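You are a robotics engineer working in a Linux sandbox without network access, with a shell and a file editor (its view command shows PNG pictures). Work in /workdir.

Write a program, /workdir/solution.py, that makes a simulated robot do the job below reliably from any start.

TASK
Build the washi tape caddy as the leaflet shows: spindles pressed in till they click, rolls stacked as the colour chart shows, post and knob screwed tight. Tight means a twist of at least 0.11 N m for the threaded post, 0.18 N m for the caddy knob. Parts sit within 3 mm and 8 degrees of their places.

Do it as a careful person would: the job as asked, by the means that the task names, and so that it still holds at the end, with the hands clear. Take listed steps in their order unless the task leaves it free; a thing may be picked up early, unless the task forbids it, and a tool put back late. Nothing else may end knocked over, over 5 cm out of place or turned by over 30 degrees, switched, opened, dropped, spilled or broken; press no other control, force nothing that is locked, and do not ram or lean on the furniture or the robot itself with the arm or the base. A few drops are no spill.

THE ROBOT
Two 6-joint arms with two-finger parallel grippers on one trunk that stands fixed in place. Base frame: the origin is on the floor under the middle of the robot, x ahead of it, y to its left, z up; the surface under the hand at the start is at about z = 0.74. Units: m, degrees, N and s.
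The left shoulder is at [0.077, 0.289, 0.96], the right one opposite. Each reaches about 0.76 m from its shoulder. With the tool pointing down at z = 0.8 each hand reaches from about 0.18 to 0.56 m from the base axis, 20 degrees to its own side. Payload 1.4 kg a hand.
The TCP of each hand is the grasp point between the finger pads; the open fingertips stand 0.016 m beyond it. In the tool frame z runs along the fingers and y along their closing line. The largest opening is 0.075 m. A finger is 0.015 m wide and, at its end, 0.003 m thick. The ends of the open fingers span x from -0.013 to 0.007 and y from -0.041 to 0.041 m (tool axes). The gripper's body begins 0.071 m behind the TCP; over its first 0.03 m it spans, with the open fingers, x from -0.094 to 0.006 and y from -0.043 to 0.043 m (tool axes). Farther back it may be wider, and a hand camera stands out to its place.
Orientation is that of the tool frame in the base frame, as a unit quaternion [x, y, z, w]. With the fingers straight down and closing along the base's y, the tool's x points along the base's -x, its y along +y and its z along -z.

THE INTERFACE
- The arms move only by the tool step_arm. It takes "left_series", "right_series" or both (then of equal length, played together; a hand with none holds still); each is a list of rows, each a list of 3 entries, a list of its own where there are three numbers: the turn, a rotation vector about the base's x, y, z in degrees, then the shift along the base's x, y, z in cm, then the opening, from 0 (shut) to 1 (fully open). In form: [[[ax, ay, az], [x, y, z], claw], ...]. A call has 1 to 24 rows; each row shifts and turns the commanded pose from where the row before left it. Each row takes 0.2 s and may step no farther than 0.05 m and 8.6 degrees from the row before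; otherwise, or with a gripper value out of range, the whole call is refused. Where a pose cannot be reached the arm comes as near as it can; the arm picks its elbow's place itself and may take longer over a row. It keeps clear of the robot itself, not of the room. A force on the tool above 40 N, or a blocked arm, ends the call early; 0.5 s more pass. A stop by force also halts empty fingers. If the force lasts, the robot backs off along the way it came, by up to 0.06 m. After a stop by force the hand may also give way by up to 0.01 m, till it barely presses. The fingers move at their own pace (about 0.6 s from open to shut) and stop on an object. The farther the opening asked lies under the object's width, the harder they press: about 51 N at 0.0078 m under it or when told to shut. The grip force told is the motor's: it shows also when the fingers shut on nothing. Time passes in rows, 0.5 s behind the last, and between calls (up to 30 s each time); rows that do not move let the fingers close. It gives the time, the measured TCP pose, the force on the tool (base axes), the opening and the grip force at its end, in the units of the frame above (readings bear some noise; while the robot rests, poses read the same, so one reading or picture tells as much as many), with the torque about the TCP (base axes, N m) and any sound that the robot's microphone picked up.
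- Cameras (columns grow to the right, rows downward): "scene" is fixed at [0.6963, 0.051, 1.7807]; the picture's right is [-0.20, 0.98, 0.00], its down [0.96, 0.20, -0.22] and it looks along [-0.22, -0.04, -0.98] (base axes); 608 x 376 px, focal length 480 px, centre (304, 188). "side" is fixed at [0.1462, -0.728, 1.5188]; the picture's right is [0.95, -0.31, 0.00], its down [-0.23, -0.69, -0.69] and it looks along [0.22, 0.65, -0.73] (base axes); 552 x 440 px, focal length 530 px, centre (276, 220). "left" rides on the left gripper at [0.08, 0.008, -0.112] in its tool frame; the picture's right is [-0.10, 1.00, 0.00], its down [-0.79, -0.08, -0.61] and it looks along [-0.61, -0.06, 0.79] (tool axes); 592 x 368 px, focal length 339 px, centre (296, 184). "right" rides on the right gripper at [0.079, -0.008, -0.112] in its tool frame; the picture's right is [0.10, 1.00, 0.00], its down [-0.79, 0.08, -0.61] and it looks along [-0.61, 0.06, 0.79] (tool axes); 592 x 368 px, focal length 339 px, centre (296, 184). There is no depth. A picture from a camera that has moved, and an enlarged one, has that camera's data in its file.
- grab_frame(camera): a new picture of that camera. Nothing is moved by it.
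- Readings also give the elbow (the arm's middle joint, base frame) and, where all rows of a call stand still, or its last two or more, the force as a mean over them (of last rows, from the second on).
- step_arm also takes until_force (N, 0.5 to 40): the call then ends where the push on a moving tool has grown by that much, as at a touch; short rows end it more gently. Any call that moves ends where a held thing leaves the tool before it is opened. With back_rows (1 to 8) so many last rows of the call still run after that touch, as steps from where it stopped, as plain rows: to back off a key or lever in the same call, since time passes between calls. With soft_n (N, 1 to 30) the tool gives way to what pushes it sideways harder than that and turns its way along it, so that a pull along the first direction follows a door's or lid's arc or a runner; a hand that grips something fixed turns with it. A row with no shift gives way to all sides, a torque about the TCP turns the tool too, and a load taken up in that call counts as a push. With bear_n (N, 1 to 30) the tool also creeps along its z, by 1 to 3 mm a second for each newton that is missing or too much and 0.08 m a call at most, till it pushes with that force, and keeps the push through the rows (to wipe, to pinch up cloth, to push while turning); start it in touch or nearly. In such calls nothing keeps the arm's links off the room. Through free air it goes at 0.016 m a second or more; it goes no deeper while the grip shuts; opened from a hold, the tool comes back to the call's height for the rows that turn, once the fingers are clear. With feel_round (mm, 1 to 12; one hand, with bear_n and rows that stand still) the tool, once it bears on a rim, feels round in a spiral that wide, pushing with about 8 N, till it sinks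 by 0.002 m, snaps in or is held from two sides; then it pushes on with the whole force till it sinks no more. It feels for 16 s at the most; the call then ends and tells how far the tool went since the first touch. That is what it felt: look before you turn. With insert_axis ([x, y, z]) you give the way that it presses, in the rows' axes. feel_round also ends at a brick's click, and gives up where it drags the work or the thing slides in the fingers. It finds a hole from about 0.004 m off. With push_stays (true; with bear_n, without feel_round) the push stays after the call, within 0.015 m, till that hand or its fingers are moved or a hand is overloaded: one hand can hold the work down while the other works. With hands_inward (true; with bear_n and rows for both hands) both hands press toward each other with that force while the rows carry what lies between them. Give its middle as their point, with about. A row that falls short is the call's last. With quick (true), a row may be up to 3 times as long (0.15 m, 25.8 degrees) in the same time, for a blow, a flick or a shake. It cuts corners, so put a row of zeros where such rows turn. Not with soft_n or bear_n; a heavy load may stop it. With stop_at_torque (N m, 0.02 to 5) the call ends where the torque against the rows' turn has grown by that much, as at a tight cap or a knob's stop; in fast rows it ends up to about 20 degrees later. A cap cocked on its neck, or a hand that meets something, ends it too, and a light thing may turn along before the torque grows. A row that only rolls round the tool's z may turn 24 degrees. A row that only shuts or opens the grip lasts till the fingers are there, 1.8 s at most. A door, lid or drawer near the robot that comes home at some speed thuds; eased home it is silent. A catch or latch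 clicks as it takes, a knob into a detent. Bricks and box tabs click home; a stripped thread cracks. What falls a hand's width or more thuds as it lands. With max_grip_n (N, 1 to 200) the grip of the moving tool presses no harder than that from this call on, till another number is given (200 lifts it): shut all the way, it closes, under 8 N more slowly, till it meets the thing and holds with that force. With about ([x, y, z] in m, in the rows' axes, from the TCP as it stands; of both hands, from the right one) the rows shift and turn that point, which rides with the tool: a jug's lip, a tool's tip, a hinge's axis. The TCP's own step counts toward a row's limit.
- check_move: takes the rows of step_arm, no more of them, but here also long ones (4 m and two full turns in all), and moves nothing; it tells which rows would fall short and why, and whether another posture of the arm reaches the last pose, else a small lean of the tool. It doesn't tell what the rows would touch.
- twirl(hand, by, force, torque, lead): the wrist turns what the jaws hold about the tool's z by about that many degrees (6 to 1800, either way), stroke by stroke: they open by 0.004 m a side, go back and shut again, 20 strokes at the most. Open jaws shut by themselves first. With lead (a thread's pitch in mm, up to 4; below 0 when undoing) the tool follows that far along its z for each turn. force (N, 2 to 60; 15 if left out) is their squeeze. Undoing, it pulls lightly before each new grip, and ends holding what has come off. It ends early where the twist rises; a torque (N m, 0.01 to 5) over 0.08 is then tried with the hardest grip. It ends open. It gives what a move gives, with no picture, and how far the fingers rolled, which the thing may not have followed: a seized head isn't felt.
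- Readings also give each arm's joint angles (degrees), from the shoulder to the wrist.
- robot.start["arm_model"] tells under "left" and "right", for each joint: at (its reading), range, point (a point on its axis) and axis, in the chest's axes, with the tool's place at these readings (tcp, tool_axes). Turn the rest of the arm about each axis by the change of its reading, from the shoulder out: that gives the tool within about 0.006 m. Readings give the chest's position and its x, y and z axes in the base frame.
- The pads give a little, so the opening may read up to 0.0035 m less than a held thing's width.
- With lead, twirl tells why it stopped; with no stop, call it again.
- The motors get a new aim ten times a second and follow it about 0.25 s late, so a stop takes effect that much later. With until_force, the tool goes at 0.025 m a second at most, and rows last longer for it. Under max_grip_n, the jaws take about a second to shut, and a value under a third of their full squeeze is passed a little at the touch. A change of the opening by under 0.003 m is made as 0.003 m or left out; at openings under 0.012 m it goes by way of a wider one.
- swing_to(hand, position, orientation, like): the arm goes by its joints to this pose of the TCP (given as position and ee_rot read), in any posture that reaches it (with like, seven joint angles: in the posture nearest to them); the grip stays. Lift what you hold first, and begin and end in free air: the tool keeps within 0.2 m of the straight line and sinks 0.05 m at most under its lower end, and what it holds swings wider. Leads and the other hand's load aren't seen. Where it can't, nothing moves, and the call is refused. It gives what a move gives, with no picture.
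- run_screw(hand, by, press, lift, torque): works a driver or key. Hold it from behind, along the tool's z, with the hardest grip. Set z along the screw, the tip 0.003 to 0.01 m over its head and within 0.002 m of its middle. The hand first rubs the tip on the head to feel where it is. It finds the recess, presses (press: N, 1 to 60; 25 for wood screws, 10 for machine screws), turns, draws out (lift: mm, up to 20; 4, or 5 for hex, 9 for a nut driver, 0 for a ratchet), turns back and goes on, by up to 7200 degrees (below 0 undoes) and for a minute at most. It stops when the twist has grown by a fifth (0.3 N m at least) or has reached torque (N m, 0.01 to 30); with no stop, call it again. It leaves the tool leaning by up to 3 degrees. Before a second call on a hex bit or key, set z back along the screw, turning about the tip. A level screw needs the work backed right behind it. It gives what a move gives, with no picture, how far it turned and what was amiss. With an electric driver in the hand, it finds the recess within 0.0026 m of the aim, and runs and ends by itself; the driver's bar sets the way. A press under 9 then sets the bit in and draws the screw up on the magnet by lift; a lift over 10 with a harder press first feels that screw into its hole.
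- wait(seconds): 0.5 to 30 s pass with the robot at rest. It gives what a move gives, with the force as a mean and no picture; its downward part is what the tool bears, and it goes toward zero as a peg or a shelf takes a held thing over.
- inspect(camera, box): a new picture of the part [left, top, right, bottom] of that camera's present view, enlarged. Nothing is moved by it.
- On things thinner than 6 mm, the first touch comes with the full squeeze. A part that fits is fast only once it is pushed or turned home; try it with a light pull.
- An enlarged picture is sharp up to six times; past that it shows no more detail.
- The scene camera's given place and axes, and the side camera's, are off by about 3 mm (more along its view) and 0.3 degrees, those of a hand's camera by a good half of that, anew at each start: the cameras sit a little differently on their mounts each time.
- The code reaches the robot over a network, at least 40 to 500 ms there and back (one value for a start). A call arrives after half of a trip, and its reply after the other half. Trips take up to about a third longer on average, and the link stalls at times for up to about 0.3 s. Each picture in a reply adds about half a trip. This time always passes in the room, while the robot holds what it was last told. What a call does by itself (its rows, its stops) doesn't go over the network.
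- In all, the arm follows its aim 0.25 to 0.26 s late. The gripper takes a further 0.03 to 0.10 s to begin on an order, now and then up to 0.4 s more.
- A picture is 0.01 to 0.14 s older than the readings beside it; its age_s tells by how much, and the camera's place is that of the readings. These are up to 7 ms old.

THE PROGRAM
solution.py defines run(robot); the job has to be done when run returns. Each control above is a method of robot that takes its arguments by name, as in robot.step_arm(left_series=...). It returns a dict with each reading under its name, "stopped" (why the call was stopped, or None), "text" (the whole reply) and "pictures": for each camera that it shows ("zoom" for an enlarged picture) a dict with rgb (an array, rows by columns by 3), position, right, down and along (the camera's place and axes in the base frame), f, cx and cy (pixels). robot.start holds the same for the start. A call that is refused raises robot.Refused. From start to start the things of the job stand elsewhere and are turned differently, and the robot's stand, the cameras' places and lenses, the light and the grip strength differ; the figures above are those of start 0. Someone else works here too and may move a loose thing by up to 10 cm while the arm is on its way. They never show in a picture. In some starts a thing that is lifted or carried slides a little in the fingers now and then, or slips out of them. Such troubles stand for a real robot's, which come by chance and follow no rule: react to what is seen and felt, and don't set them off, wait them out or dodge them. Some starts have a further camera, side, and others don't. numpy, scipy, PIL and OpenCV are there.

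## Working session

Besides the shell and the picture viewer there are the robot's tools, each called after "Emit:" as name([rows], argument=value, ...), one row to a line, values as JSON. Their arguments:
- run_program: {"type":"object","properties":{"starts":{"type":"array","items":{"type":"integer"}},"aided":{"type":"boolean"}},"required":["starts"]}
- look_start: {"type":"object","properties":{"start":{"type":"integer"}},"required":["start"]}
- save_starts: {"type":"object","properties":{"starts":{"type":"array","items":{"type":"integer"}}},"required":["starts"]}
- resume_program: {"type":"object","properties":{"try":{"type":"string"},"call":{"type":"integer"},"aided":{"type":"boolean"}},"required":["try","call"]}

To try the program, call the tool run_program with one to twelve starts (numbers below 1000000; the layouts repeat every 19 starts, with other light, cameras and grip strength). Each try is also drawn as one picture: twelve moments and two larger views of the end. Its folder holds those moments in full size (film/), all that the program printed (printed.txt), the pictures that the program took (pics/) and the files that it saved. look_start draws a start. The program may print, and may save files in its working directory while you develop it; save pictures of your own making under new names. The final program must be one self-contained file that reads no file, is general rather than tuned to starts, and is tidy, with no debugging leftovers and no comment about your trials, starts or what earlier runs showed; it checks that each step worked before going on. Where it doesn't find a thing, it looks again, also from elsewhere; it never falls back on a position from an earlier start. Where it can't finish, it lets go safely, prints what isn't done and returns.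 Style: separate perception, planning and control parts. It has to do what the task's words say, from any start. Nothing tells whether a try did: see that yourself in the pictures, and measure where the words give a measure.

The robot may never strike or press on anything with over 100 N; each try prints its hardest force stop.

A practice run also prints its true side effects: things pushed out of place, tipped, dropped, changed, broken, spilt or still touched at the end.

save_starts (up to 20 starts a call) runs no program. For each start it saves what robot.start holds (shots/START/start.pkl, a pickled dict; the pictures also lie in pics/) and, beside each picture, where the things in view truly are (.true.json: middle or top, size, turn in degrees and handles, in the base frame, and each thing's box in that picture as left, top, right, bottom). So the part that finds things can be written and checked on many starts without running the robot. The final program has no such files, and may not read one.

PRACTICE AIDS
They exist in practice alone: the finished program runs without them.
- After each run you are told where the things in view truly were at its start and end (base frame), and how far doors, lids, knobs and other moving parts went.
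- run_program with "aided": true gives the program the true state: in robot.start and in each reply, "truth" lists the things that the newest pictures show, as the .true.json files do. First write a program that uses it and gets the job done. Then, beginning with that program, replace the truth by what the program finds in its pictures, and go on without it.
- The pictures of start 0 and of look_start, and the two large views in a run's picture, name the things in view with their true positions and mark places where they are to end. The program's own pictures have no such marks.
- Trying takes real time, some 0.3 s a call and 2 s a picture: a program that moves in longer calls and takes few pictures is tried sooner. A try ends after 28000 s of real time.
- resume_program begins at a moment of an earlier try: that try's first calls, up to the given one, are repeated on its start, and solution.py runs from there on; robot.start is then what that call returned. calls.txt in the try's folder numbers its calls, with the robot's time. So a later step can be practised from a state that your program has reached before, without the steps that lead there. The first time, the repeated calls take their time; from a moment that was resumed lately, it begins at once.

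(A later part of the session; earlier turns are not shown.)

```bash
cd /workdir && cat src/40_survey.py src/45_calibrate.py
```

```text
class Scene:
    """What is known to stand on the table."""

    def __init__(self):
        self.parts = []

    def all(self, shape):
        return [part for part in self.parts if part.shape is shape]

    def the(self, shape):
        return self.all(shape)[0]

    def near(self, place, radius, but=()):
        return [part for part in self.parts
                if part not in but and length(part.middle - place) < radius + part.shape.extent]

    def floors(self):
        return [part for part in self.parts if part.shape in (MAT, RACK, BASE)]

    def ground(self, points):
        """The height of the surface that a thing would rest on at these points."""
        flat = np.array(points, float).reshape(-1, 3)
        heights = np.full(len(flat), TABLE_HEIGHT)
        for floor in self.floors():
            flat[:, 2] = floor.pose[2, 3] - 2.5 * MM
            heights = np.where(floor.gap(flat) < 0, np.maximum(heights, floor.pose[2, 3]), heights)
        return heights.reshape(np.shape(points)[:-1])

    def settled(self, part):
        """The part as it comes to rest at its place: flat, or tipped over the mat's edge."""
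        skin = apply(part.pose, part.shape.skin(3 * MM)) - part.middle

        def height(rotation):
            points = skin @ rotation.T
            return float((self.ground(points + part.middle) - points[:, 2]).max())

        best, lowest = np.eye(3), height(np.eye(3))
        under = self.ground(skin[skin[:, 2] < skin[:, 2].min() + 4 * MM] + part.middle)
        if np.ptp(under) > 0 and self.all(MAT):
            for axis in np.r_[self.the(MAT).pose[:3, :2].T, -self.the(MAT).pose[:3, :2].T]:
                for tilt in np.arange(2, 29, 2) * DEG:
                    level = height(turn(axis * tilt))
                    if level < lowest - 0.2 * MM:
                        best, lowest = turn(axis * tilt), level
        centre = np.r_[part.middle[:2], lowest]
        return part.at(frame(centre, best) @ frame(-part.middle) @ part.pose)

    def crowded(self, part):
        """Whether the part would be inside a known one."""
        skin = apply(part.pose, part.shape.skin(6 * MM) * 0.75 + part.shape.middle * 0.25)
        return any(other.gap(skin).min() < -1.5 * MM for other in self.near(part.middle, part.shape.extent)
                   if other.shape not in (MAT, CHART, RACK))


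def rest_guesses(scene, part, eye):
    """Where along its line of sight a spotted part may rest, and how it would lie there."""
    if isinstance(part.shape, Slab) or part.shape is BASE:
        return [part]
    if part.shape is SPINDLE and part.axis[2] > 0.9:
        holes = [apply(rack.pose, hole) for rack in scene.all(RACK) for hole in RACK_HOLES]
        return [part.at(frame(hole)) for hole in holes if length(hole - part.pose[:3, 3]) < 8 * MM]
    if part.shape is PLATE:
        return [part]
    guesses = []
    for level in sorted({TABLE_HEIGHT, *(floor.pose[2, 3] for floor in scene.floors())}):
        sight = (part.middle - eye) / (part.middle[2] - eye[2])
        moved = part.at(shifted(part.pose, sight * (level - TopView.LEVEL)))
        for nudge in np.array([(0, 0, 0), (3, 3, 0), (-3, -3, 0), (3, -3, 0), (-3, 3, 0)]) * MM:
            if abs(scene.ground(moved.middle + nudge) - level) < MM:
                rested = scene.settled(moved.at(shifted(moved.pose, nudge)))
                back = part.middle + sight * (rested.middle[2] - part.middle[2]) - rested.middle
                guess = rested.at(shifted(rested.pose, back))
                if all(angle_between(guess.axis, other.axis) > 5 * DEG
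                       or abs(guess.middle[2] - other.middle[2]) > 2.5 * MM for other in guesses):
                    guesses.append(guess)
    return guesses


def rest_doubt(part, shift):
    """How far off a resting part may be, if its place is known to within shift (MM)."""
    slope = angle_between(part.axis, Z)
    tipped = min(slope, abs(slope - np.pi / 2), np.pi - slope) > 1.5 * DEG
    tilt, rise = (5, 2) if tipped else (0.3, 0.3)
    spin = 0.3 if isinstance(part.shape, Turned) and not part.shape.holes and abs(part.axis[2]) > 0.7 else 5
    return spread([tilt, tilt, spin], [shift, shift, rise])


def refit(scene, part, views, doubt, reach, blockers=()):
    """The part moved onto its edges in the views, and the fit that did it."""
    others = [other for other in scene.near(part.middle, 0.12, [part]) if other.shape not in (MAT, CHART)]
    fit = fit_edges([part], views, part.middle, doubt, reach, [*others, *blockers])
    return part.at(fit.motion @ part.pose), fit


def tint(scene, part, points, views, blockers=()):
    """The colour at some points of a part, in logarithms, against the mat's in the same light."""
    ring = part.middle + np.concatenate([(part.shape.extent * share + 12 * MM) * around(np.arange(36) * 10 * DEG)
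                                         for share in (1.0, 1.25, 1.5)])
    ring[:, 2] = scene.ground(ring)
    ring = ring[(ring[:, 2] < TopView.LEVEL + MM) & (scene.the(CHART).gap(ring) > 2 * MM)]
    for blocker in (*scene.near(part.middle, 0.2, [part, scene.the(MAT)]), *blockers):
        points, ring = (spots[~blocker.hides(spots, views[0].eye)] for spots in (points, ring))
    tints = []
    for view in views:
        own, ground = points[view.shows(points)], ring[view.shows(ring)]
        if len(own) > 2 and len(ground) > 5:
            light = np.log(view.colours(ground) + 20) - (ground[:, 2:] < TABLE_HEIGHT + MM) * TABLE_TINT
            tints.extend(np.log(view.colours(own) + 20) - np.median(light, axis=0))
    return np.median(tints, axis=0) if tints else None


TABLE_TINT = np.array([0.02, -0.06, -0.18])
TINTS = {"black": (-0.92, -0.87, -0.78), "brown": (-0.21, -0.44, -0.65), "grey": (-0.11, -0.05, 0.0),
         "white": (0.26, 0.28, 0.30), "red": (0.09, -0.68, -0.66), "orange": (0.22, -0.20, -0.77),
         "yellow": (0.24, 0.18, -0.69), "pink": (0.23, -0.05, 0.12), "purple": (-0.24, -0.52, 0.12),
         "blue": (-0.74, -0.41, 0.12), "teal": (-0.84, 0.03, 0.08), "green": (-0.58, -0.01, -0.49)}


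def name_colours(tints, names):
    """Gives each tint a different one of the names; None where none is near enough."""
    misses = np.linalg.norm(np.array(tints)[:, None] - np.array([TINTS[name] for name in names]), axis=2)
    named = [None] * len(tints)
    for row, column in zip(*linear_sum_assignment(np.minimum(misses, 0.8) ** 2)):
        if misses[row, column] < 0.55:
            named[row] = names[column]
    return named


def read_chart(scene, views, blockers=()):
    """The colours of each stack from the bottom up, or None if the chart can't be read."""
    chart = scene.the(CHART)
    ends = np.array([(x, y, 0) for x in (-4, -2, 0, 2, 4) for y in (-27.2, -26.2, 26.2, 27.2)]) * MM
    cells = [X * x + Y * y for y in CHART_COLUMNS.values() for x in CHART_ROWS]
    for pose in (chart.pose, chart.pose @ frame(rotation=turn(Z * np.pi))):
        tints = [tint(scene, chart, apply(pose, centre + ends), views, blockers) for centre in cells]
        if all(cell is not None for cell in tints):
            names = name_colours(tints, list(TINTS))
            if None not in names:
                return {stack: names[4 * k:4 * k + 4] for k, stack in enumerate(CHART_COLUMNS)}
    return None


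def leaflet_behind(mat):
    """The leaflet leans back from a line just behind the mat."""
    back = mat.pose[:3, 0] * np.sign(mat.pose[0, 0])
    rotation = turn(Z * bearing(back)) @ turn(Y * -61 * DEG)
    foot = np.r_[(mat.pose[:3, 3] + back * (MAT.size[0] / 2 + 0.03))[:2], TABLE_HEIGHT]
    return Part(LEAFLET, frame(foot + rotation[:, 0] * LEAFLET.size[0] / 2, rotation))


class Search:
    """Looks through views from one eye for the parts that the scene still lacks."""

    WORKSPACE = ((0.15, -0.58), (0.82, 0.58))
    # Shape, how many there are, the least merit, and the ways that it lies: (tilt, turns, sweep, rise, patch).
    USUAL = [(MAT, 1, 0.45, [(0, 120, 180, -MAT_HEIGHT, 1.2)]),
             (CHART, 1, 0.55, [(0, 120, 360, 0, 1.2)]),
             (BASE, 1, 0.5, [(0, 12, 120, 0, 0.3)]),
             (RACK, 1, 0.58, [(0, 45, 180, 0, 1.2)]),
             (PLATE, 1, 0.5, [(0, 20, 120, 8 * MM, 0.3)]),
             (ROLL, 12, 0.55, [(0, 1, 360, 0, 0.2)]),
             (SPINDLE, 3, 0.42, [(90, 45, 360, 0, 0.25), (0, 1, 360, 2 * MM, 0.05)]),
             (POST, 1, 0.58, [(0, 1, 360, 0, 0.05)]),
             (KNOB, 1, 0.4, [(0, 1, 360, 0, 0.2)])]
    FALLEN = [(PLATE, 1, 0.5, [(0, 20, 120, 0, 0.3), (0, 20, 120, -MAT_HEIGHT, 0.3)]),
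              (ROLL, 12, 0.5, [(90, 18, 180, 0, 0.2)]),
              (POST, 1, 0.5, [(90, 45, 360, 0, 0.25)]),
              (KNOB, 1, 0.42, [(90, 24, 360, 0, 0.2), (180, 1, 360, 0, 0.2)])]

    def __init__(self, scene, views, blockers=(), region=WORKSPACE, phantoms=()):
        """phantoms are parts that once seemed to be there, and weren't at a closer look."""
        self.scene, self.views, self.region, self.phantoms = scene, views, region, phantoms
        self.blockers = [ROBOT_BENCH, *blockers]
        self.nearness = float(np.clip(views[0].eye[2] - TABLE_HEIGHT, 0.45, 1.0))
        self.tops = {}

    @classmethod
    def within_sight(cls, scene, view, gripper):
        """A search of as much of the table as a hand's camera shows well."""
        grid = np.array([(x, y, TopView.LEVEL) for x, y in itertools.product(
            *(np.arange(low, high, 0.02) for low, high in zip(*cls.WORKSPACE)))])
        shown = grid[view.shows(grid) & (np.linalg.norm(grid - view.eye, axis=1) < 0.52), :2]
        return cls(scene, [view], [gripper], (shown.min(0), shown.max(0) + 0.02) if len(shown) else cls.WORKSPACE)

    @staticmethod
    def lacks(scene, wanted):
        return any(len(scene.all(shape)) < count for shape, count, *_ in wanted)

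    @classmethod
    def restore(cls, scene, parts):
        """Takes back known parts that a search has neither found nor ruled out: they may be hidden."""
        for part in parts:
            most = 1 if part.colour else next(count for shape, count, *_ in cls.USUAL if shape is part.shape)
            if sum(other.name == part.name for other in scene.parts) < most and not scene.crowded(part):
                scene.parts.append(part)

    def top(self, shape):
        coarse = isinstance(shape, Slab)
        if coarse not in self.tops:
            self.tops[coarse] = TopView(self.views, self.region, *((3 * MM, 0.42) if coarse else (1.5 * MM, 0.11)))
            self.tops[coarse].erase([part for part in self.scene.parts if not (coarse and part.shape is MAT)])
        self.tops[coarse].blank(self.blockers + [leaflet_behind(mat) for mat in self.scene.all(MAT)])
        return self.tops[coarse]

    def run(self, wanted):
        for shape, count, least, ways in wanted:
            lacking = count - len(self.scene.all(shape))
            if lacking > 0 and (shape is MAT or self.scene.all(MAT)):
                found = [pair for way in ways for pair in self.spot(shape, way, lacking)]
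                self.take(shape, [part for merit, part in sorted(found, key=lambda pair: -pair[0]) if merit > least], lacking)

    def take(self, shape, candidates, lacking):
        taken = []
        for part in candidates:
            ruled_out = any(other.shape is shape and length(other.middle - part.middle) < 10 * MM for other in self.phantoms)
            if len(taken) < lacking and not ruled_out and not self.scene.crowded(part):
                taken.append(part)
                self.scene.parts.append(part)
        if shape is ROLL and taken:
            self.name_rolls(taken)
        for top in self.tops.values():
            top.erase([part for part in taken if part.shape is not MAT])

    def name_rolls(self, rolls):
        tints = {roll: tint(self.scene, roll, roll.face, self.views, self.blockers) for roll in rolls}
        tints = {roll: value for roll, value in tints.items() if value is not None}
        free = [name for name in TINTS if all(roll.colour != name for roll in self.scene.all(ROLL))]
        for roll, name in zip(tints, name_colours(list(tints.values()), free) if tints else ()):
            roll.colour = name
        self.scene.parts = [part for part in self.scene.parts if part.shape is not ROLL or part.colour]

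    def spot(self, shape, way, lacking):
        """The places where a shape is seen to lie in one way, as (merit, part)."""
        top, tried, found = self.top(shape), [], []
        likeness = top.paleness(self.scene.the(MAT)) if shape in (SPINDLE, KNOB) else None
        parts = [Part(shape, pose) for pose in resting_poses(shape, *way[:4])]
        for score, part in top.matches(parts, way[4] * self.nearness, likeness):
            if len(tried) == 3 + lacking + 2 * (shape is SPINDLE) * lacking:
                break
            if all(length(part.middle - other.middle) > 15 * MM or part.axis @ other.axis < 0.7 for other in tried):
                guesses = [guess for guess in rest_guesses(self.scene, part, top.eye) if not self.scene.crowded(guess)]
                fits = [refit(self.scene, guess, self.views, rest_doubt(guess, 3), 2 * top.cell, self.blockers)
                        for guess in guesses]
                if fits:
                    tried.append(part)
                    part, fit = max(fits, key=lambda pair: pair[1].support)
                    found.append(((fit.support + score) / 2, part))
        return found


def locate_camera(parts, view, blockers, wide):
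    """Where a camera truly is, from known parts in its picture: (pose, fit).

    With wide, the view's own pose may be off by ten degrees.
    """
    pivot = view.eye + view.pose[:3, 2] * 0.14
    starts = rough_motions(parts, view, blockers, pivot) if wide else [None]
    fits = [fit_edges(parts, [view], pivot, spread(4, 12), 8 * MM, blockers, start) for start in starts]
    fit = max(fits, key=lambda fit: fit.support)
    return inverse(fit.motion) @ view.pose, fit


def rough_motions(parts, view, blockers, pivot):
    """The likeliest few turns of the parts about the eye that lay their edges on the picture's."""
    spots = np.stack(np.meshgrid(*(np.arange(1, side, 2.0) for side in view.size)), -1)
    field = np.pad(edge_field(view.tones(spots, 2.2), 0.05), 1)
    rows = visible_edges(parts, view.eye)
    rows = thinned(rows[view.shows(rows[:, :3], -40)], 500)
    if len(rows) < 20:
        return [None]
    _, normals = picture_normals(view, rows)
    weights = ((normals[:, 1] - 1j * normals[:, 0]) ** 2).astype(np.complex64)
    for blocker in blockers:
        far = view.eye + 0.4 * np.dstack([(spots - view.centre) / view.focal, np.ones(spots.shape[:2])]) @ view.pose[:3, :3].T
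        field[1:-1, 1:-1][blocker.hides(far.reshape(-1, 3), view.eye).reshape(spots.shape[:2])] = 0
    pans = np.arange(-11, 11.1, 0.8) * DEG
    turns = Rotation.from_rotvec([(a, b, 0) for a in pans for b in pans]).as_matrix().astype(np.float32)
    found = []
    for roll, depth in itertools.product(np.arange(-9, 10, 2) * DEG, (-0.015, 0, 0.015)):
        local = (view.local(rows[:, :3]) @ turn(Z * roll).T + Z * depth).astype(np.float32)
        moved = turns @ local.T
        pixels = (view.focal * moved[:, :2] / moved[:, 2:] + view.centre[:, None]) / 2 + 1
        column, row = (np.clip(pixels[:, k], 0, field.shape[1 - k] - 1).astype(int) for k in (0, 1))
        scores = (field[row, column] @ weights).real
        best = turns[scores.argmax()].astype(float)
        found.append((scores.max(), view.pose @ frame(best @ Z * depth, best @ turn(Z * roll)) @ inverse(view.pose)))
    found.sort(key=lambda pair: -pair[0])
    return [difference(motion @ frame(pivot), frame(pivot)) for _, motion in found[:3]]


class Calibration:
    """How one arm truly stands when its motors give a reading, learnt from its camera.

    The unknowns are an offset of each joint, the place of the arm on its stand and that of
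    the camera on the hand.
    """

    PRIOR = np.r_[[4 * DEG] * 6, [0.8 * DEG] * 3, [8 * MM] * 3, [0.2 * DEG] * 3, [0.2 * MM] * 2, 0.4 * MM]

    def __init__(self, linkage, camera):
        self.linkage, self.told_camera, self.mount = linkage, camera, camera
        self.sightings, self.mountings, self.covariance = [], [], np.diag(self.PRIOR ** 2)
        self.adopt(np.zeros(18))

    def adopt(self, values):
        self.values, self.offsets = values, values[:6]
        self.stand = twist(values[6:12], self.linkage.origin)
        self.camera = twist(values[12:], np.zeros(3)) @ self.mount

    def true(self, read):
        return self.stand @ self.linkage.tool(self.linkage.joints(read) + self.offsets)

    def joints(self, true):
        """The joint readings at which the tool is truly at these poses."""
        return self.linkage.joints(inverse(self.stand) @ true) - self.offsets

    def slack(self, joints):
        return np.minimum(self.linkage.slack(joints), self.linkage.slack(joints + self.offsets))

    def doubt(self, read):
        """How uncertain the camera's turn is at a reading, in radians."""
        values, slopes = self.values, []
        now = self.true(read) @ self.camera
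        for step in np.eye(18) * 1e-4:
            self.adopt(values + step)
            slopes.append(difference(self.true(read) @ self.camera, now)[:3] / 1e-4)
        self.adopt(values)
        return float(np.sqrt(np.trace(np.transpose(slopes) @ self.covariance @ slopes)))

    def see_fingers(self, picture, opening):
        """Takes in where the empty fingers show, which tells how the camera sits on the hand."""
        fit = fit_edges([Part(Fingers(opening), np.eye(4))], [View(picture, self.told_camera)],
                        self.told_camera[:3, 3], spread(0.2, 2), 3.5 * MM)
        if fit.support > 0.7:
            self.mountings.append(difference(fit.motion, np.eye(4)))
            self.mount = inverse(twist(np.median(self.mountings, axis=0), np.zeros(3))) @ self.told_camera
            self.adopt(self.values)

    def learn(self, read, camera, fit):
        """Takes in where the camera truly was at a reading."""
        covariance = fit.covariance + spread(0.12, 0.5)
        pivot = inverse(camera) @ frame(apply(inverse(fit.motion), fit.pivot))
        self.sightings.append((read, pivot, camera @ pivot, np.linalg.cholesky(np.linalg.inv(covariance)).T))
        result = least_squares(self.misses, self.values / self.PRIOR, loss="soft_l1", f_scale=2.0)
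        self.adopt(result.x * self.PRIOR)
        self.covariance = np.linalg.inv(result.jac.T @ result.jac) * np.outer(self.PRIOR, self.PRIOR)

    def misses(self, scaled):
        self.adopt(scaled * self.PRIOR)
        cameras = self.true(np.array([read for read, *_ in self.sightings])) @ self.camera
        return np.concatenate([scaled] + [weight @ difference(seen, camera @ pivot) for camera, (_, pivot, seen, weight)
                                          in zip(cameras, self.sightings)])
```

```bash
cd /workdir && cat src/50_plan.py src/60_arm.py
```

```text
# ======================================================================================
# PLANNING
# ======================================================================================

class Step:
    """One step of the leaflet: a part and its seat on the base.

    On its way down the part has to find a peg or a hole at each of the entries. They, and the
    height clear at which it is free of everything, are in MM above the seat.
    """

    HOVER = 20 * MM
    PLAY = {POST: 1.2 * MM, SPINDLE: 1.2 * MM, ROLL: 4.5 * MM, PLATE: 1.6 * MM, KNOB: 1.2 * MM}

    def __init__(self, name, shape, seat, entries, clear=None, colour=None):
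        self.name, self.shape, self.seat, self.colour = name, shape, frame(seat), colour
        self.entries, self.clear = np.array(entries) * MM, (clear or entries[0]) * MM
        self.lift, self.play = self.clear + self.HOVER, self.PLAY[shape]
        self.part, self.fastened, self.failures = None, False, []


def leaflet_steps(chart):
    sockets = {stack: heading(angle) * SOCKET_RADIUS for stack, angle in SOCKETS.items()}
    steps = [Step("post", POST, np.zeros(3), [9.5])]
    steps += [Step(f"{stack} spindle", SPINDLE, socket, [10]) for stack, socket in sockets.items()]
    steps += [Step(f"{colour} roll", ROLL, socket + Z * level * ROLL_HEIGHT, [66 - 15 * level], 74 - 15 * level, colour)
              for stack, socket in sockets.items() for level, colour in enumerate(chart[stack])]
    return steps + [Step("plate", PLATE, Z * POST_HEIGHT, [16, 8]),
                    Step("knob", KNOB, Z * (POST_HEIGHT + PLATE.thickness), [8])]


def room(balls, obstacles):
    """The least gap between the things about and each set of balls (x, y, z, radius).

    The surfaces that parts rest on count as a little farther: fingertips have to go near them.
    """
    flat = balls.reshape(-1, 4)
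    gaps = np.minimum(flat[:, 2] - flat[:, 3] - TABLE_HEIGHT + 2 * MM, 0.03)
    for part in obstacles:
        near = np.flatnonzero(((flat[:, :3] - part.middle) ** 2).sum(1) < (part.shape.extent + 0.03 + flat[:, 3]) ** 2)
        if len(near):
            allowance = 2 * MM * (part.shape in (MAT, CHART, BASE)) - 6 * MM * (part.shape in (BENCH, LEAFLET))
            gaps[near] = np.minimum(gaps[near], part.gap(flat[near, :3]) - flat[near, 3] + allowance)
    return gaps.reshape(balls.shape[:-1]).min(-1)


def placed(poses, balls):
    """Balls in the tool's frame, at each of the tool's poses."""
    points = balls[:, :3] @ np.swapaxes(poses[..., :3, :3], -1, -2) + poses[..., None, :3, 3]
    return np.concatenate([points, np.broadcast_to(balls[:, 3:], points.shape[:-1] + (1,))], -1)


def raised(poses, height):
    return shifted(poses, Z * height)


def spins(angles):
    """Turns about z, as poses."""
    return np.array([frame(rotation=turn(Z * angle)) for angle in angles])


class Grasps:
    """The ways to hold a shape, as poses of the tool in the shape's frame.

    Each may be turned about the shape's axis by any of the turns, which changes nothing
    for the shape.
    """

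    def __init__(self, shape, width, squeeze, points, pad, leans, floor=-100, turns=36, slides=(0,), push=0):
        """points: (x, z, cost) on the shape, which meet the fingers at the tool's z = pad; all in MM.

        The fingertips stay above the height floor of the shape. It may be let go short of its
        seat by any of the slides, and at its seat the hand must be able to press with push (N).
        """
        self.width, self.squeeze, self.push, self.screws = width * MM, squeeze, push, shape in (POST, KNOB)
        self.turns, self.slides = spins(np.arange(turns) * 2 * np.pi / turns), np.array(slides) * MM
        tips = np.array([(-7, 0, 16), (5.5, 0, 16)]) * MM
        holds, costs = [], []
        for (x, z, cost), lean in itertools.product(points, leans):
            hold = frame(np.array([x, 0, z]) * MM, tool_turn(0, lean * DEG)) @ frame(np.array([1, 0, -pad]) * MM)
            hold = raised(hold, max(floor * MM - apply(hold, tips)[:, 2].min(), 0))
            if (shape.gap(apply(hold, Gripper.BULK[:, :3])) - Gripper.BULK[:, 3]).min() > 0:
                holds.append(frame(rotation=turn(Z * np.pi * (x < 0))) @ hold)
                costs.append(cost + abs(lean) / 100 + 0.6 * (push > 0 and abs(lean) > 50))
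        self.holds, self.costs = np.array(holds), np.array(costs)


ALL_ROUND = [*range(-135, -44, 10), *range(0, 76, 5), *range(85, 136, 10)]
GRASPS = {
    ROLL: Grasps(ROLL, 40, 15, [(0, 9, 0), (0, 12.5, 0.6)], 9, range(-30, 56, 5), floor=2, slides=(0, 14, 28)),
    SPINDLE: Grasps(SPINDLE, 23, 45, [(0, 44, 0), (0, 54, 0.3), (0, 33, 0.1), (0, 22, 0.6)], 9, ALL_ROUND, push=22),
    POST: Grasps(POST, 20, 45, [(0, 48, 0), (0, 34, 0.4)], 10, ALL_ROUND, push=10),
    KNOB: Grasps(KNOB, 32, 45, [(0, 22, 0)], 7, ALL_ROUND, push=10),
    PLATE: Grasps(PLATE, 32, 30, [(32, 4, 0), (-32, 4, 0), (43, 4, 0.4), (-43, 4, 0.4)], 10, range(-30, 56, 5),
                  floor=-2.5, turns=3),
}


class Stances:
    """The poses from which one arm can hold a part where it is, and what each costs."""

    LEAST_SLACK, LEAST_ROOM, EASY = 2.5 * DEG, 3 * MM, 2.5

    def __init__(self, calibration, part, obstacles, lift, margin, holds=None, turns=None, push=0):
        """The hand comes down by lift, its fingers open by margin on each side of the part."""
        grasps = GRASPS[part.shape]
        holds, turns = grasps.holds if holds is None else holds, grasps.turns if turns is None else turns
        self.poses = part.pose @ turns[None] @ holds[:, None]
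        self.costs, self.surcharges = np.full(self.poses.shape[:2], np.inf), np.zeros(len(holds))
        usable = np.flatnonzero((abs(self.poses[..., 2, 1]) < 0.45) & (self.poses[..., 2, 2] < -0.2))
        poses = self.poses.reshape(-1, 4, 4)[usable]
        lifted = shifted(poses, Z * (lift - turns[usable % len(turns), 2:3, 3]))
        postures = [calibration.joints(poses), calibration.joints(lifted)]
        if push:
            postures.append(postures[0] + calibration.linkage.wind_up(postures[0], push))
        slack = np.min([calibration.slack(joints) for joints in postures], axis=0)
        usable, poses, slack = (values[slack > self.LEAST_SLACK] for values in (usable, poses, slack))
        if len(usable):
            obstacles = [other for other in obstacles if length(other.middle - part.middle) < 0.27 + other.shape.extent]
            gaps = room(placed(poses, Gripper.balls(grasps.width + 2 * margin)), obstacles)
            cramped = np.minimum(1.5 * np.exp(-(gaps - self.LEAST_ROOM) / (2.5 * MM)), 100)
            self.costs.flat[usable] = cramped + 3 * np.exp(-slack / (6 * DEG)) + (poses[:, 2, 1] / 0.3) ** 2
            self.costs += turns[:, 2, 3] / (10 * MM)

    @property
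    def best(self):
        """For each hold, the cost of its best turn."""
        return self.costs.min(1) + self.surcharges

    def pose(self, hold):
        return self.poses[hold, self.costs[hold].argmin()]


class Transfer:
    """How one hand takes a part on: the tool's pose at the part, and what it all costs.

    stop is a pose on the mat where the part has to be laid down first, or None.
    """

    def __init__(self, hand, pick, cost, stop=None):
        self.hand, self.pick, self.cost, self.stop = hand, pick, cost, stop


class Planner:
    """Chooses hands, grasps and ways among the things of a scene."""

    PICK_LIFT, PICK_MARGIN, PLACE_MARGIN = 45 * MM, 6 * MM, 3 * MM
    FAIR_COST, RELAY_COST, WORST_COST = 5.0, 1.5, 40.0
    SIDE_LIMIT = 0.63

    def __init__(self, scene, calibrations):
        self.scene, self.calibrations = scene, calibrations
        self.fixtures, self.lookouts, self.idlers = [ROBOT_BENCH], {}, {}

    @property
    def base(self):
        return self.scene.the(BASE).pose

    def take_stock(self):
        """Notes what stays on the table for good, and where each arm waits while the other works."""
        self.fixtures = [ROBOT_BENCH, leaflet_behind(self.scene.the(MAT))]
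        self.fixtures += [Part(POST_PIN, post.pose) for post in self.scene.all(POST)]
        self.fixtures += [Part(PLATE_RISER, plate.pose) for plate in self.scene.all(PLATE)]
        for hand, other in zip(HANDS, HANDS[::-1]):
            linkage = self.calibrations[hand].linkage
            self.lookouts[hand] = joints = self.lookout(hand, self.base[:3, 3] + Z * 0.04)
            balls = np.r_[linkage.balls(joints), placed(linkage.tool(joints), Gripper.balls(0.05)[::3])]
            self.idlers[other] = Part(Cluster(balls + [0, 0, 0, 0.04]), np.eye(4))

    def obstacles(self, *but):
        return [part for part in self.scene.parts if part not in but] + self.fixtures

    # ---- Grasps

    def picks(self, hand, part, pose, holds=None):
        """The stances for taking a part up from a pose, or for laying it down there."""
        return Stances(self.calibrations[hand], part.at(pose), self.obstacles(part) + [self.idlers[hand]],
                       self.PICK_LIFT, self.PICK_MARGIN, holds)

    def places(self, hand, part, step, holds=None):
        """The stances for putting a part on its seat."""
        grasps = GRASPS[part.shape]
        releases = np.concatenate([raised(grasps.turns, slide) for slide in grasps.slides
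                                   if slide == 0 or slide < step.entries[-1] - 7 * MM])
        stances = Stances(self.calibrations[hand], part.at(self.base @ step.seat), self.obstacles(part), step.lift,
                          self.PLACE_MARGIN, holds, releases, grasps.push)
        if grasps.screws:
            stances.surcharges = np.maximum(30 / ((stances.costs < Stances.EASY).sum(1) + 0.5) - 2, 0)
        return stances

    def hold_costs(self, hand, step):
        """What each hold costs in itself; more if it is like one that has failed again at this step."""
        grasps = GRASPS[step.shape]
        leans = np.arccos(-grasps.holds[:, 2, 2])
        return grasps.costs + sum(2.5 * (abs(leans - np.arccos(-hold[2, 2])) < 12 * DEG) + 0.5
                                  for failed, hold in step.failures[1:] if failed == hand)

    def choose(self, parts, step):
        """The part that is easiest to bring to the step's seat, and its next move."""
        for relay in (False, True):
            part, transfer = min(((part, self.transfer(part, step, relay)) for part in parts), key=lambda pair: pair[1].cost)
            if transfer.cost < self.FAIR_COST:
                break
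        return part, transfer

    def transfer(self, part, step, relay):
        """The next move of a part: to its seat, or with relay to a place from which it can get there."""
        costs = {hand: self.hold_costs(hand, step) for hand in HANDS}
        picks = {hand: self.picks(hand, part, part.pose) for hand in HANDS}
        places = {hand: self.places(hand, part, step) for hand in HANDS}

        def cheapest(first, second):
            totals = {hand: first[hand].best + second[hand].best + costs[hand] for hand in HANDS}
            hand = min(HANDS, key=lambda hand: totals[hand].min())
            return Transfer(hand, first[hand].pose(totals[hand].argmin()), totals[hand].min())

        direct = best = cheapest(picks, places)
        least = sum(min((ends[hand].best + costs[hand]).min() for hand in HANDS) for ends in (picks, places))
        for stop in self.stops(part) if relay else ():
            between = {hand: self.picks(hand, part, stop) for hand in HANDS}
            there, onward = cheapest(picks, between), cheapest(between, places)
            cost = max(there.cost, onward.cost) + self.RELAY_COST
            if cost < best.cost and onward.cost < max(self.FAIR_COST, direct.cost / 2):
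                best = Transfer(there.hand, there.pick, cost, stop)
            if best.cost < max(self.FAIR_COST, least):
                break
        return best

    def regrip(self, part, step):
        """How to take hold of a part that stands on its seat but isn't home."""
        places = {hand: self.places(hand, part, step) for hand in HANDS}
        totals = {hand: places[hand].best + self.hold_costs(hand, step) for hand in HANDS}
        hand = min(HANDS, key=lambda hand: totals[hand].min())
        pick = places[hand].pose(totals[hand].argmin())
        hold = GRASPS[part.shape].holds[totals[hand].argmin()]
        return Transfer(hand, shifted(pick, part.pose[:3, 3] - (pick @ inverse(hold))[:3, 3]), totals[hand].min())

    def stroke(self, hand, part, hold):
        """The tool's poses for turning a part clockwise, as far as the arm can follow; hold is in its frame."""
        angles = np.arange(120, -121, -4) * DEG
        stances = Stances(self.calibrations[hand], part, self.obstacles(part), 12 * MM, self.PICK_MARGIN,
                          hold[None], spins(angles), GRASPS[part.shape].push)
        middle = len(angles) // 2
        limit = max(Stances.EASY, stances.costs[0, middle] + 0.5)
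        blocked = np.r_[-1, np.flatnonzero(stances.costs[0] > limit), len(angles)]
        poses = stances.poses[0, blocked[blocked < middle].max() + 1:blocked[blocked > middle].min()]
        spare = max(len(poses) - 42, 0) // 2
        return poses[spare:len(poses) - spare]

    def stops(self, part):
        """Poses in which a part may be set down on the mat, the roomiest first."""
        mat, shape = self.scene.the(MAT), part.shape
        others = [other for other in self.obstacles(part) if other.shape not in (MAT, CHART)]
        spots = np.array([(x, y, mat.pose[2, 3] + 8 * MM)
                          for x in np.arange(0.27, 0.6, 0.015) for y in np.arange(-0.3, 0.301, 0.015)])
        gaps = np.min([other.gap(spots) for other in others], axis=0)
        rim = np.min(MAT.size[:2] / 2 - abs(apply(inverse(mat.pose), spots)[:, :2]), axis=1)
        merits = np.minimum(gaps - shape.extent, 0.03) - 0.1 * np.linalg.norm(spots[:, :2] - [0.4, 0], axis=1)
        merits[(gaps < 0.6 * shape.extent + 8 * MM) | (rim < 0.5 * shape.extent + 6 * MM)] = -np.inf
        lying = shape is SPINDLE or (shape is POST and part.axis[2] < 0.5)
        for _ in range(10):
            spot = spots[merits.argmax()]
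            if np.isfinite(merits.max()):
                ways = (90, 12) if lying else (0, 4, 120) if shape is PLATE else (0,)
                for pose in resting_poses(shape, *ways):
                    pose = shifted(pose, np.r_[spot[:2], mat.pose[2, 3] - TopView.LEVEL])
                    skin = apply(pose, shape.skin(6 * MM))
                    if min(other.gap(skin).min() for other in others) > 8 * MM:
                        yield pose
            merits[np.linalg.norm(spots - spot, axis=1) < 0.05] = -np.inf

    # ---- Ways

    def way_out(self, hand, pose, height):
        """Where open fingers go to leave an upright part: upwards, and backwards if the arm is too short."""
        calibration, back = self.calibrations[hand], np.cross(Z, pose[:3, 1])
        back *= np.sign(back @ (calibration.linkage.origin - pose[:3, 3]))
        poses = np.array([shifted(pose, height * (up * Z + share * back))
                          for up in (1, 0.6) for share in (0, 0.25, 0.5, 0.8)])
        return poses[np.minimum(calibration.slack(calibration.joints(poses)), Stances.LEAST_SLACK).argmax()]

    def route(self, hand, start, goal, balls, obstacles):
        """Joint readings from start to goal: straight where there is room, else in an arch."""
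        calibration, share = self.calibrations[hand], np.linspace(0, 1, 81)[:, None]
        linkage, routes = calibration.linkage, []
        low = np.minimum(linkage.LOWEST + 3 * DEG, np.minimum(start, goal))
        high = np.maximum(linkage.HIGHEST - 3 * DEG, np.maximum(start, goal))
        arches = [(rise, way) for rise in (6, 12, 19, 28, 40)
                  for way in ((0, -1, 0, 0.5, 0, 0), (0, -1.6, 1, 0.5, 0, 0), (0, 0, -1.6, 0.8, 0, 0))]
        for rise, way in [(0, np.zeros(6)), *arches]:
            eased = share * share * (3 - 2 * share)
            joints = start + eased * (goal - start) + np.sin(np.pi * share).clip(0) ** 0.8 * rise * DEG * np.array(way)
            joints = np.clip(joints, low, high)
            angles = joints[::2] + calibration.offsets
            poses = calibration.stand @ linkage.tool(angles)
            gaps = np.min([room(placed(poses, balls), obstacles), room(linkage.balls(angles), obstacles),
                           self.SIDE_LIMIT - abs(poses[:, 1, 3]), linkage.camera_gap(joints[::2]) + 22 * MM], axis=0)
            gone = np.r_[0, np.cumsum(np.linalg.norm(np.diff(poses[:, :3, 3], axis=0), axis=1))]
            needed = np.minimum(np.minimum(gaps[0] + 0.25 * gone, gaps[-1] + 0.25 * (gone[-1] - gone)), 27 * MM) - 2 * MM
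            routes.append(((gaps - needed).min(), joints))
            if routes[-1][0] >= 0:
                break
        return max(routes, key=lambda route: route[0])[1]

    # ---- Places to look from

    def parking(self, hand):
        """Joint readings at which the arm is out of the scene camera's way."""
        linkage = self.calibrations[hand].linkage
        yaw = 95 * DEG * np.sign(linkage.origin[1])
        return linkage.joints(frame(np.r_[(linkage.origin + 0.17 * heading(yaw))[:2], 1.0], tool_turn(yaw, 0)))

    def lookout(self, hand, target):
        """Joint readings at which the hand's camera watches a place from the arm's own side."""
        calibration = self.calibrations[hand]
        side, poses = np.sign(calibration.linkage.origin[1]), []
        for x, z in itertools.product(np.arange(0.2, 0.52, 0.03), (1.0, 1.04)):
            eye = np.array([x, side * np.clip(side * target[1] + 0.48, 0.44, 0.55), z])
            sight = target - eye
            lean = angle_between(sight, -Z) - 30 * DEG
            rotation = tool_turn(bearing(sight), lean)
            poses.append(frame(eye - rotation @ calibration.camera[:3, 3], rotation))
        poses = np.array(poses)
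        joints = calibration.joints(poses)
        merits = np.minimum(calibration.slack(joints), 12 * DEG) + 0.2 * poses[:, 0, 3]
        return joints[merits.argmax()]

    def overviews(self, hand):
        """Joint readings at which the hand's camera looks down on the table, where it is then, and where it looks."""
        calibration = self.calibrations[hand]
        side = np.sign(calibration.linkage.origin[1])
        grid = itertools.product(np.arange(0.25, self.base[0, 3] + 0.04, 0.05), np.arange(-0.14, 0.43, 0.08), (0.92, 0.96),
                                 np.arange(-150, 151, 30) * DEG, np.arange(-30, 51, 20) * DEG)
        poses = np.array([frame((x, side * y, z), tool_turn(yaw, lean)) for x, y, z, yaw, lean in grid])
        joints = calibration.linkage.joints(poses)
        eyes, sights = poses[:, :3] @ np.r_[calibration.camera[:3, 3], 1], poses[:, :3, :3] @ [-0.4, 0, 0.92]
        hits = eyes + sights * (self.base[2, 3] - eyes[:, 2:]) / np.minimum(sights[:, 2:], -0.01)
        usable = (calibration.linkage.slack(joints) > 10 * DEG) & (sights[:, 2] < -0.3) & (eyes[:, 0] < self.base[0, 3] + 0.1)
        return joints[usable], eyes[usable], hits[usable]

    def calibration_stances(self, hand, count):
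        """Joint readings, as unlike as may be, at which the hand's camera sees the parts from above."""
        joints, _, hits = self.overviews(hand)
        joints = joints[(abs(hits[:, 0] - self.base[0, 3] + 0.05) < 0.15) & (abs(hits[:, 1] - self.base[1, 3]) < 0.3)]
        scaled = joints / [1, 0.7, 0.7, 0.7, 0.8, 1.4]
        chosen = [np.linalg.norm(scaled - scaled.mean(0), axis=1).argmin()]
        while len(chosen) < count:
            chosen.append(np.linalg.norm(scaled[:, None] - scaled[chosen], axis=2).min(1).argmax())
        return joints[chosen]

    def search_stance(self, hand, target):
        """Joint readings at which the hand's camera looks at a place on the table as steeply as may be."""
        joints, eyes, hits = self.overviews(hand)
        misses = np.linalg.norm((hits - target)[:, :2], axis=1) + 0.3 * np.linalg.norm((eyes - target)[:, :2], axis=1)
        return joints[(misses + 0.02 * abs(joints[:, 5])).argmin()]


# ======================================================================================
# CONTROL
# ======================================================================================

class Mishap(Exception):
    """Something went otherwise than planned; the step may be tried anew."""


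class Link:
    """The robot, and the last thing that it told."""

    def __init__(self, robot):
        self.robot, self.reply, self.lenses = robot, robot.start, robot.start["pictures"]
        self.clicked = False

    def step_arm(self, **arguments):
        """Plays rows, and tells why they ended early, if they did."""
        try:
            self.reply = self.robot.step_arm(**arguments)
        except self.robot.Refused as refusal:
            return str(refusal)
        self.clicked |= any(sound in str(self.reply.get("heard")) for sound in ("click", "snap"))
        return self.reply["stopped"] or ("out of reach" if "out of reach" in self.reply["text"] else None)

    def picture(self, camera, pose=None, points=None):
        """A new picture; enlarged round the points, if any are given, for a camera at that pose."""
        if points is not None:
            whole = View(self.lenses[camera], pose)
            pixels = whole.project(points).clip(0, whole.size)
            low, high = pixels.min(0), pixels.max(0)
            size = whole.size * max(((high - low) / whole.size).max(), 1 / 6)
            if size[0] < 0.85 * whole.size[0]:
                return self.enlarged(camera, np.clip((low + high - size) / 2, 0, whole.size - size), size)
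        return self.robot.grab_frame(camera=camera)["pictures"][camera]

    def enlarged(self, camera, corner, size):
        box = np.r_[corner, corner + size - 1e-6].tolist()
        return self.robot.inspect(camera=camera, box=box)["pictures"]["zoom"]

    def scene_views(self, region):
        """The scene camera's view of a region of the table, in tiles of about a millimetre a pixel."""
        whole = View(self.lenses["scene"])
        corners = np.array([(x, y, TopView.LEVEL) for x, y in itertools.product(*np.transpose(region))])
        pixels = whole.project(corners).clip(0, whole.size)
        zoom = np.clip(np.ceil(whole.local(corners.mean(0))[2] / whole.focal / (0.9 * MM)), 1, 6)
        size, low, high = whole.size / zoom, pixels.min(0), pixels.max(0)
        counts = np.clip(np.ceil((high - low) / size - 0.1), 1, zoom).astype(int)
        first = np.clip(np.round((low + high - counts * size) / 2 * zoom) / zoom, 0, whole.size - counts * size)
        return [View(self.enlarged("scene", first + size * index, size)) for index in np.ndindex(*counts)]


class Arm:
    """Moves one arm by true poses.

    drift is the error that its calibration leaves where it now is. The joints are soft: to stand
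    at the readings that are wanted they aim beyond them by lag, and farther still to press.
    While it holds a part, grip is that part's pose in the tool's frame.
    """

    PACE, TURN_PACE, MOST_ROWS = 0.045, 8.2 * DEG, 24

    def __init__(self, link, hand):
        self.link, self.hand = link, hand
        shoulder = link.reply["arm_model"][hand]["point"][0]
        self.linkage = Linkage(np.array(link.reply["chest position"]) + [*shoulder[:2], 0])
        self.calibration = Calibration(self.linkage, inverse(self.read) @ View.told_pose(link.lenses[hand]))
        self.drift, self.anchored = np.eye(4), False
        self.wanted, self.aim, self.lag = self.joints, self.joints, np.zeros(6)
        self.rows, self.asked = [], self.opening
        self.held, self.grip = None, None

    def told(self, name):
        return self.link.reply[f"{self.hand}_{name}"]

    @property
    def read(self):
        return frame(self.told("position"), Rotation.from_quat(self.told("ee_rot")).as_matrix())

    @property
    def joints(self):
        return self.linkage.joints(self.read)

    @property
    def pose(self):
        return self.drift @ self.calibration.true(self.read)

    @property
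    def opening(self):
        return self.told("grip_width")

    @property
    def gripper(self):
        return Gripper(self.pose, self.opening)

    @property
    def links(self):
        return Part(Cluster(self.linkage.balls(self.joints + self.calibration.offsets)), self.calibration.stand)

    def spans(self, shape):
        """Whether the fingers stand as they do round that shape."""
        return -4.5 * MM < self.opening - GRASPS[shape].width < 2 * MM

    def joints_at(self, poses):
        joints = self.calibration.joints(inverse(self.drift) @ poses)
        if np.isnan(joints).any():
            raise Mishap(f"the {self.hand} arm is too short")
        return joints

    def look(self, points=None):
        """A view through the hand's camera, enlarged round the points."""
        picture = self.link.picture(self.hand, self.pose @ self.calibration.camera, points)
        return View(picture, self.pose @ self.calibration.camera)

    def path(self, *goals):
        """Joint readings that go straight from pose to pose."""
        poses = [self.drift @ self.calibration.true(self.linkage.tool(self.wanted))]
        for goal in goals:
            step, last = difference(goal, poses[-1]), poses[-1]
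            poses += [stepped(last, share * step) for share in np.linspace(0.2, 1, 5)]
        return self.joints_at(np.array(poses))

    def queue(self, step=np.zeros(6)):
        """Adds a row to those that will be played next; with no step it is a pause."""
        claw = float(np.clip(self.asked / Gripper.FULL_OPENING, 0, 1))
        self.rows.append([(step[:3] / DEG).tolist(), (step[3:] * 100).tolist(), claw])

    def lead(self, joints, pace=PACE, push=0.0, ease=0.25, turn_pace=TURN_PACE):
        """Queues rows along a path of joint readings, slower at its ends, that press down with push (N)."""
        aims = joints + self.lag + self.linkage.wind_up(joints, push)
        aims[:, 3:] = aims[:, 3:].clip(Linkage.LOWEST[3:] + 0.3 * DEG, Linkage.HIGHEST[3:] - 0.3 * DEG)
        aims = np.r_[[self.aim], aims]
        poses = self.linkage.tool(aims)
        turns = Rotation.from_matrix(poses[1:, :3, :3] @ np.swapaxes(poses[:-1, :3, :3], 1, 2)).magnitude()
        shifts = np.linalg.norm(np.diff(poses[:, :3, 3], axis=0), axis=1)
        effort = np.r_[0, np.cumsum(np.maximum(shifts / pace, turns / turn_pace) + 1e-9)]
        share = np.linspace(0, 1, 2 + int((1 + ease) * effort[-1]))
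        share -= ease * np.sin(2 * np.pi * share) / (2 * np.pi)
        poses = self.linkage.tool(np.transpose([np.interp(share * effort[-1], effort, joint) for joint in aims.T]))
        for last, pose in zip(poses, poses[1:]):
            self.queue(difference(pose, last))
        self.wanted, self.aim = joints[-1], aims[-1]

    def play(self, **options):
        """Plays the queued rows, and tells why they ended early, if they did."""
        rows, self.rows, stopped = self.rows, [], None
        while rows and not stopped:
            stopped = self.link.step_arm(**{f"{self.hand}_series": rows[:self.MOST_ROWS]}, **options)
            rows = rows[self.MOST_ROWS:]
        if stopped:
            self.wanted = self.aim = self.joints
        if self.held:
            self.held.pose = self.pose @ self.grip
        return stopped

    def finish(self, **options):
        """Plays the queued rows to their end."""
        self.queue()
        stopped = self.play(**options)
        if stopped:
            raise Mishap(f"the {self.hand} arm was stopped: {stopped}")
        if self.held and not self.spans(self.held.shape):
            raise Mishap(f"the {self.held.name} has slipped out")

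    def follow(self, joints, pace=PACE):
        """Goes along a path of joint readings that ends in free air."""
        self.lead(joints, pace)
        self.finish()
        self.wanted, self.lag = self.joints, self.aim - self.joints

    def move(self, *goals, pace=PACE):
        """Goes straight from pose to pose, and ends in free air."""
        self.follow(self.path(*goals), pace)

    def bear(self, *goals, pace=0.008, push=0.0):
        """Goes straight from pose to pose, and may end in touch."""
        self.lead(self.path(*goals), pace, push)
        self.finish()

    def settle(self, goal, tolerance):
        """Makes up what the soft joints leave a move short of its goal."""
        for _ in range(3):
            miss = difference(goal, self.pose)
            if length(miss[3:]) < tolerance and length(miss[:3]) * 0.05 < tolerance:
                break
            if miss[5] < -8 * MM:
                raise Mishap(f"the {self.hand} hand has met something")
            self.move(stepped(self.pose, 0.8 * miss))

    def open(self, width):
        self.asked, self.held = width, None
        self.queue()
        self.play()

    def shut(self, squeeze):
        self.asked = 0.0
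        self.queue()
        self.finish(max_grip_n=squeeze)
```

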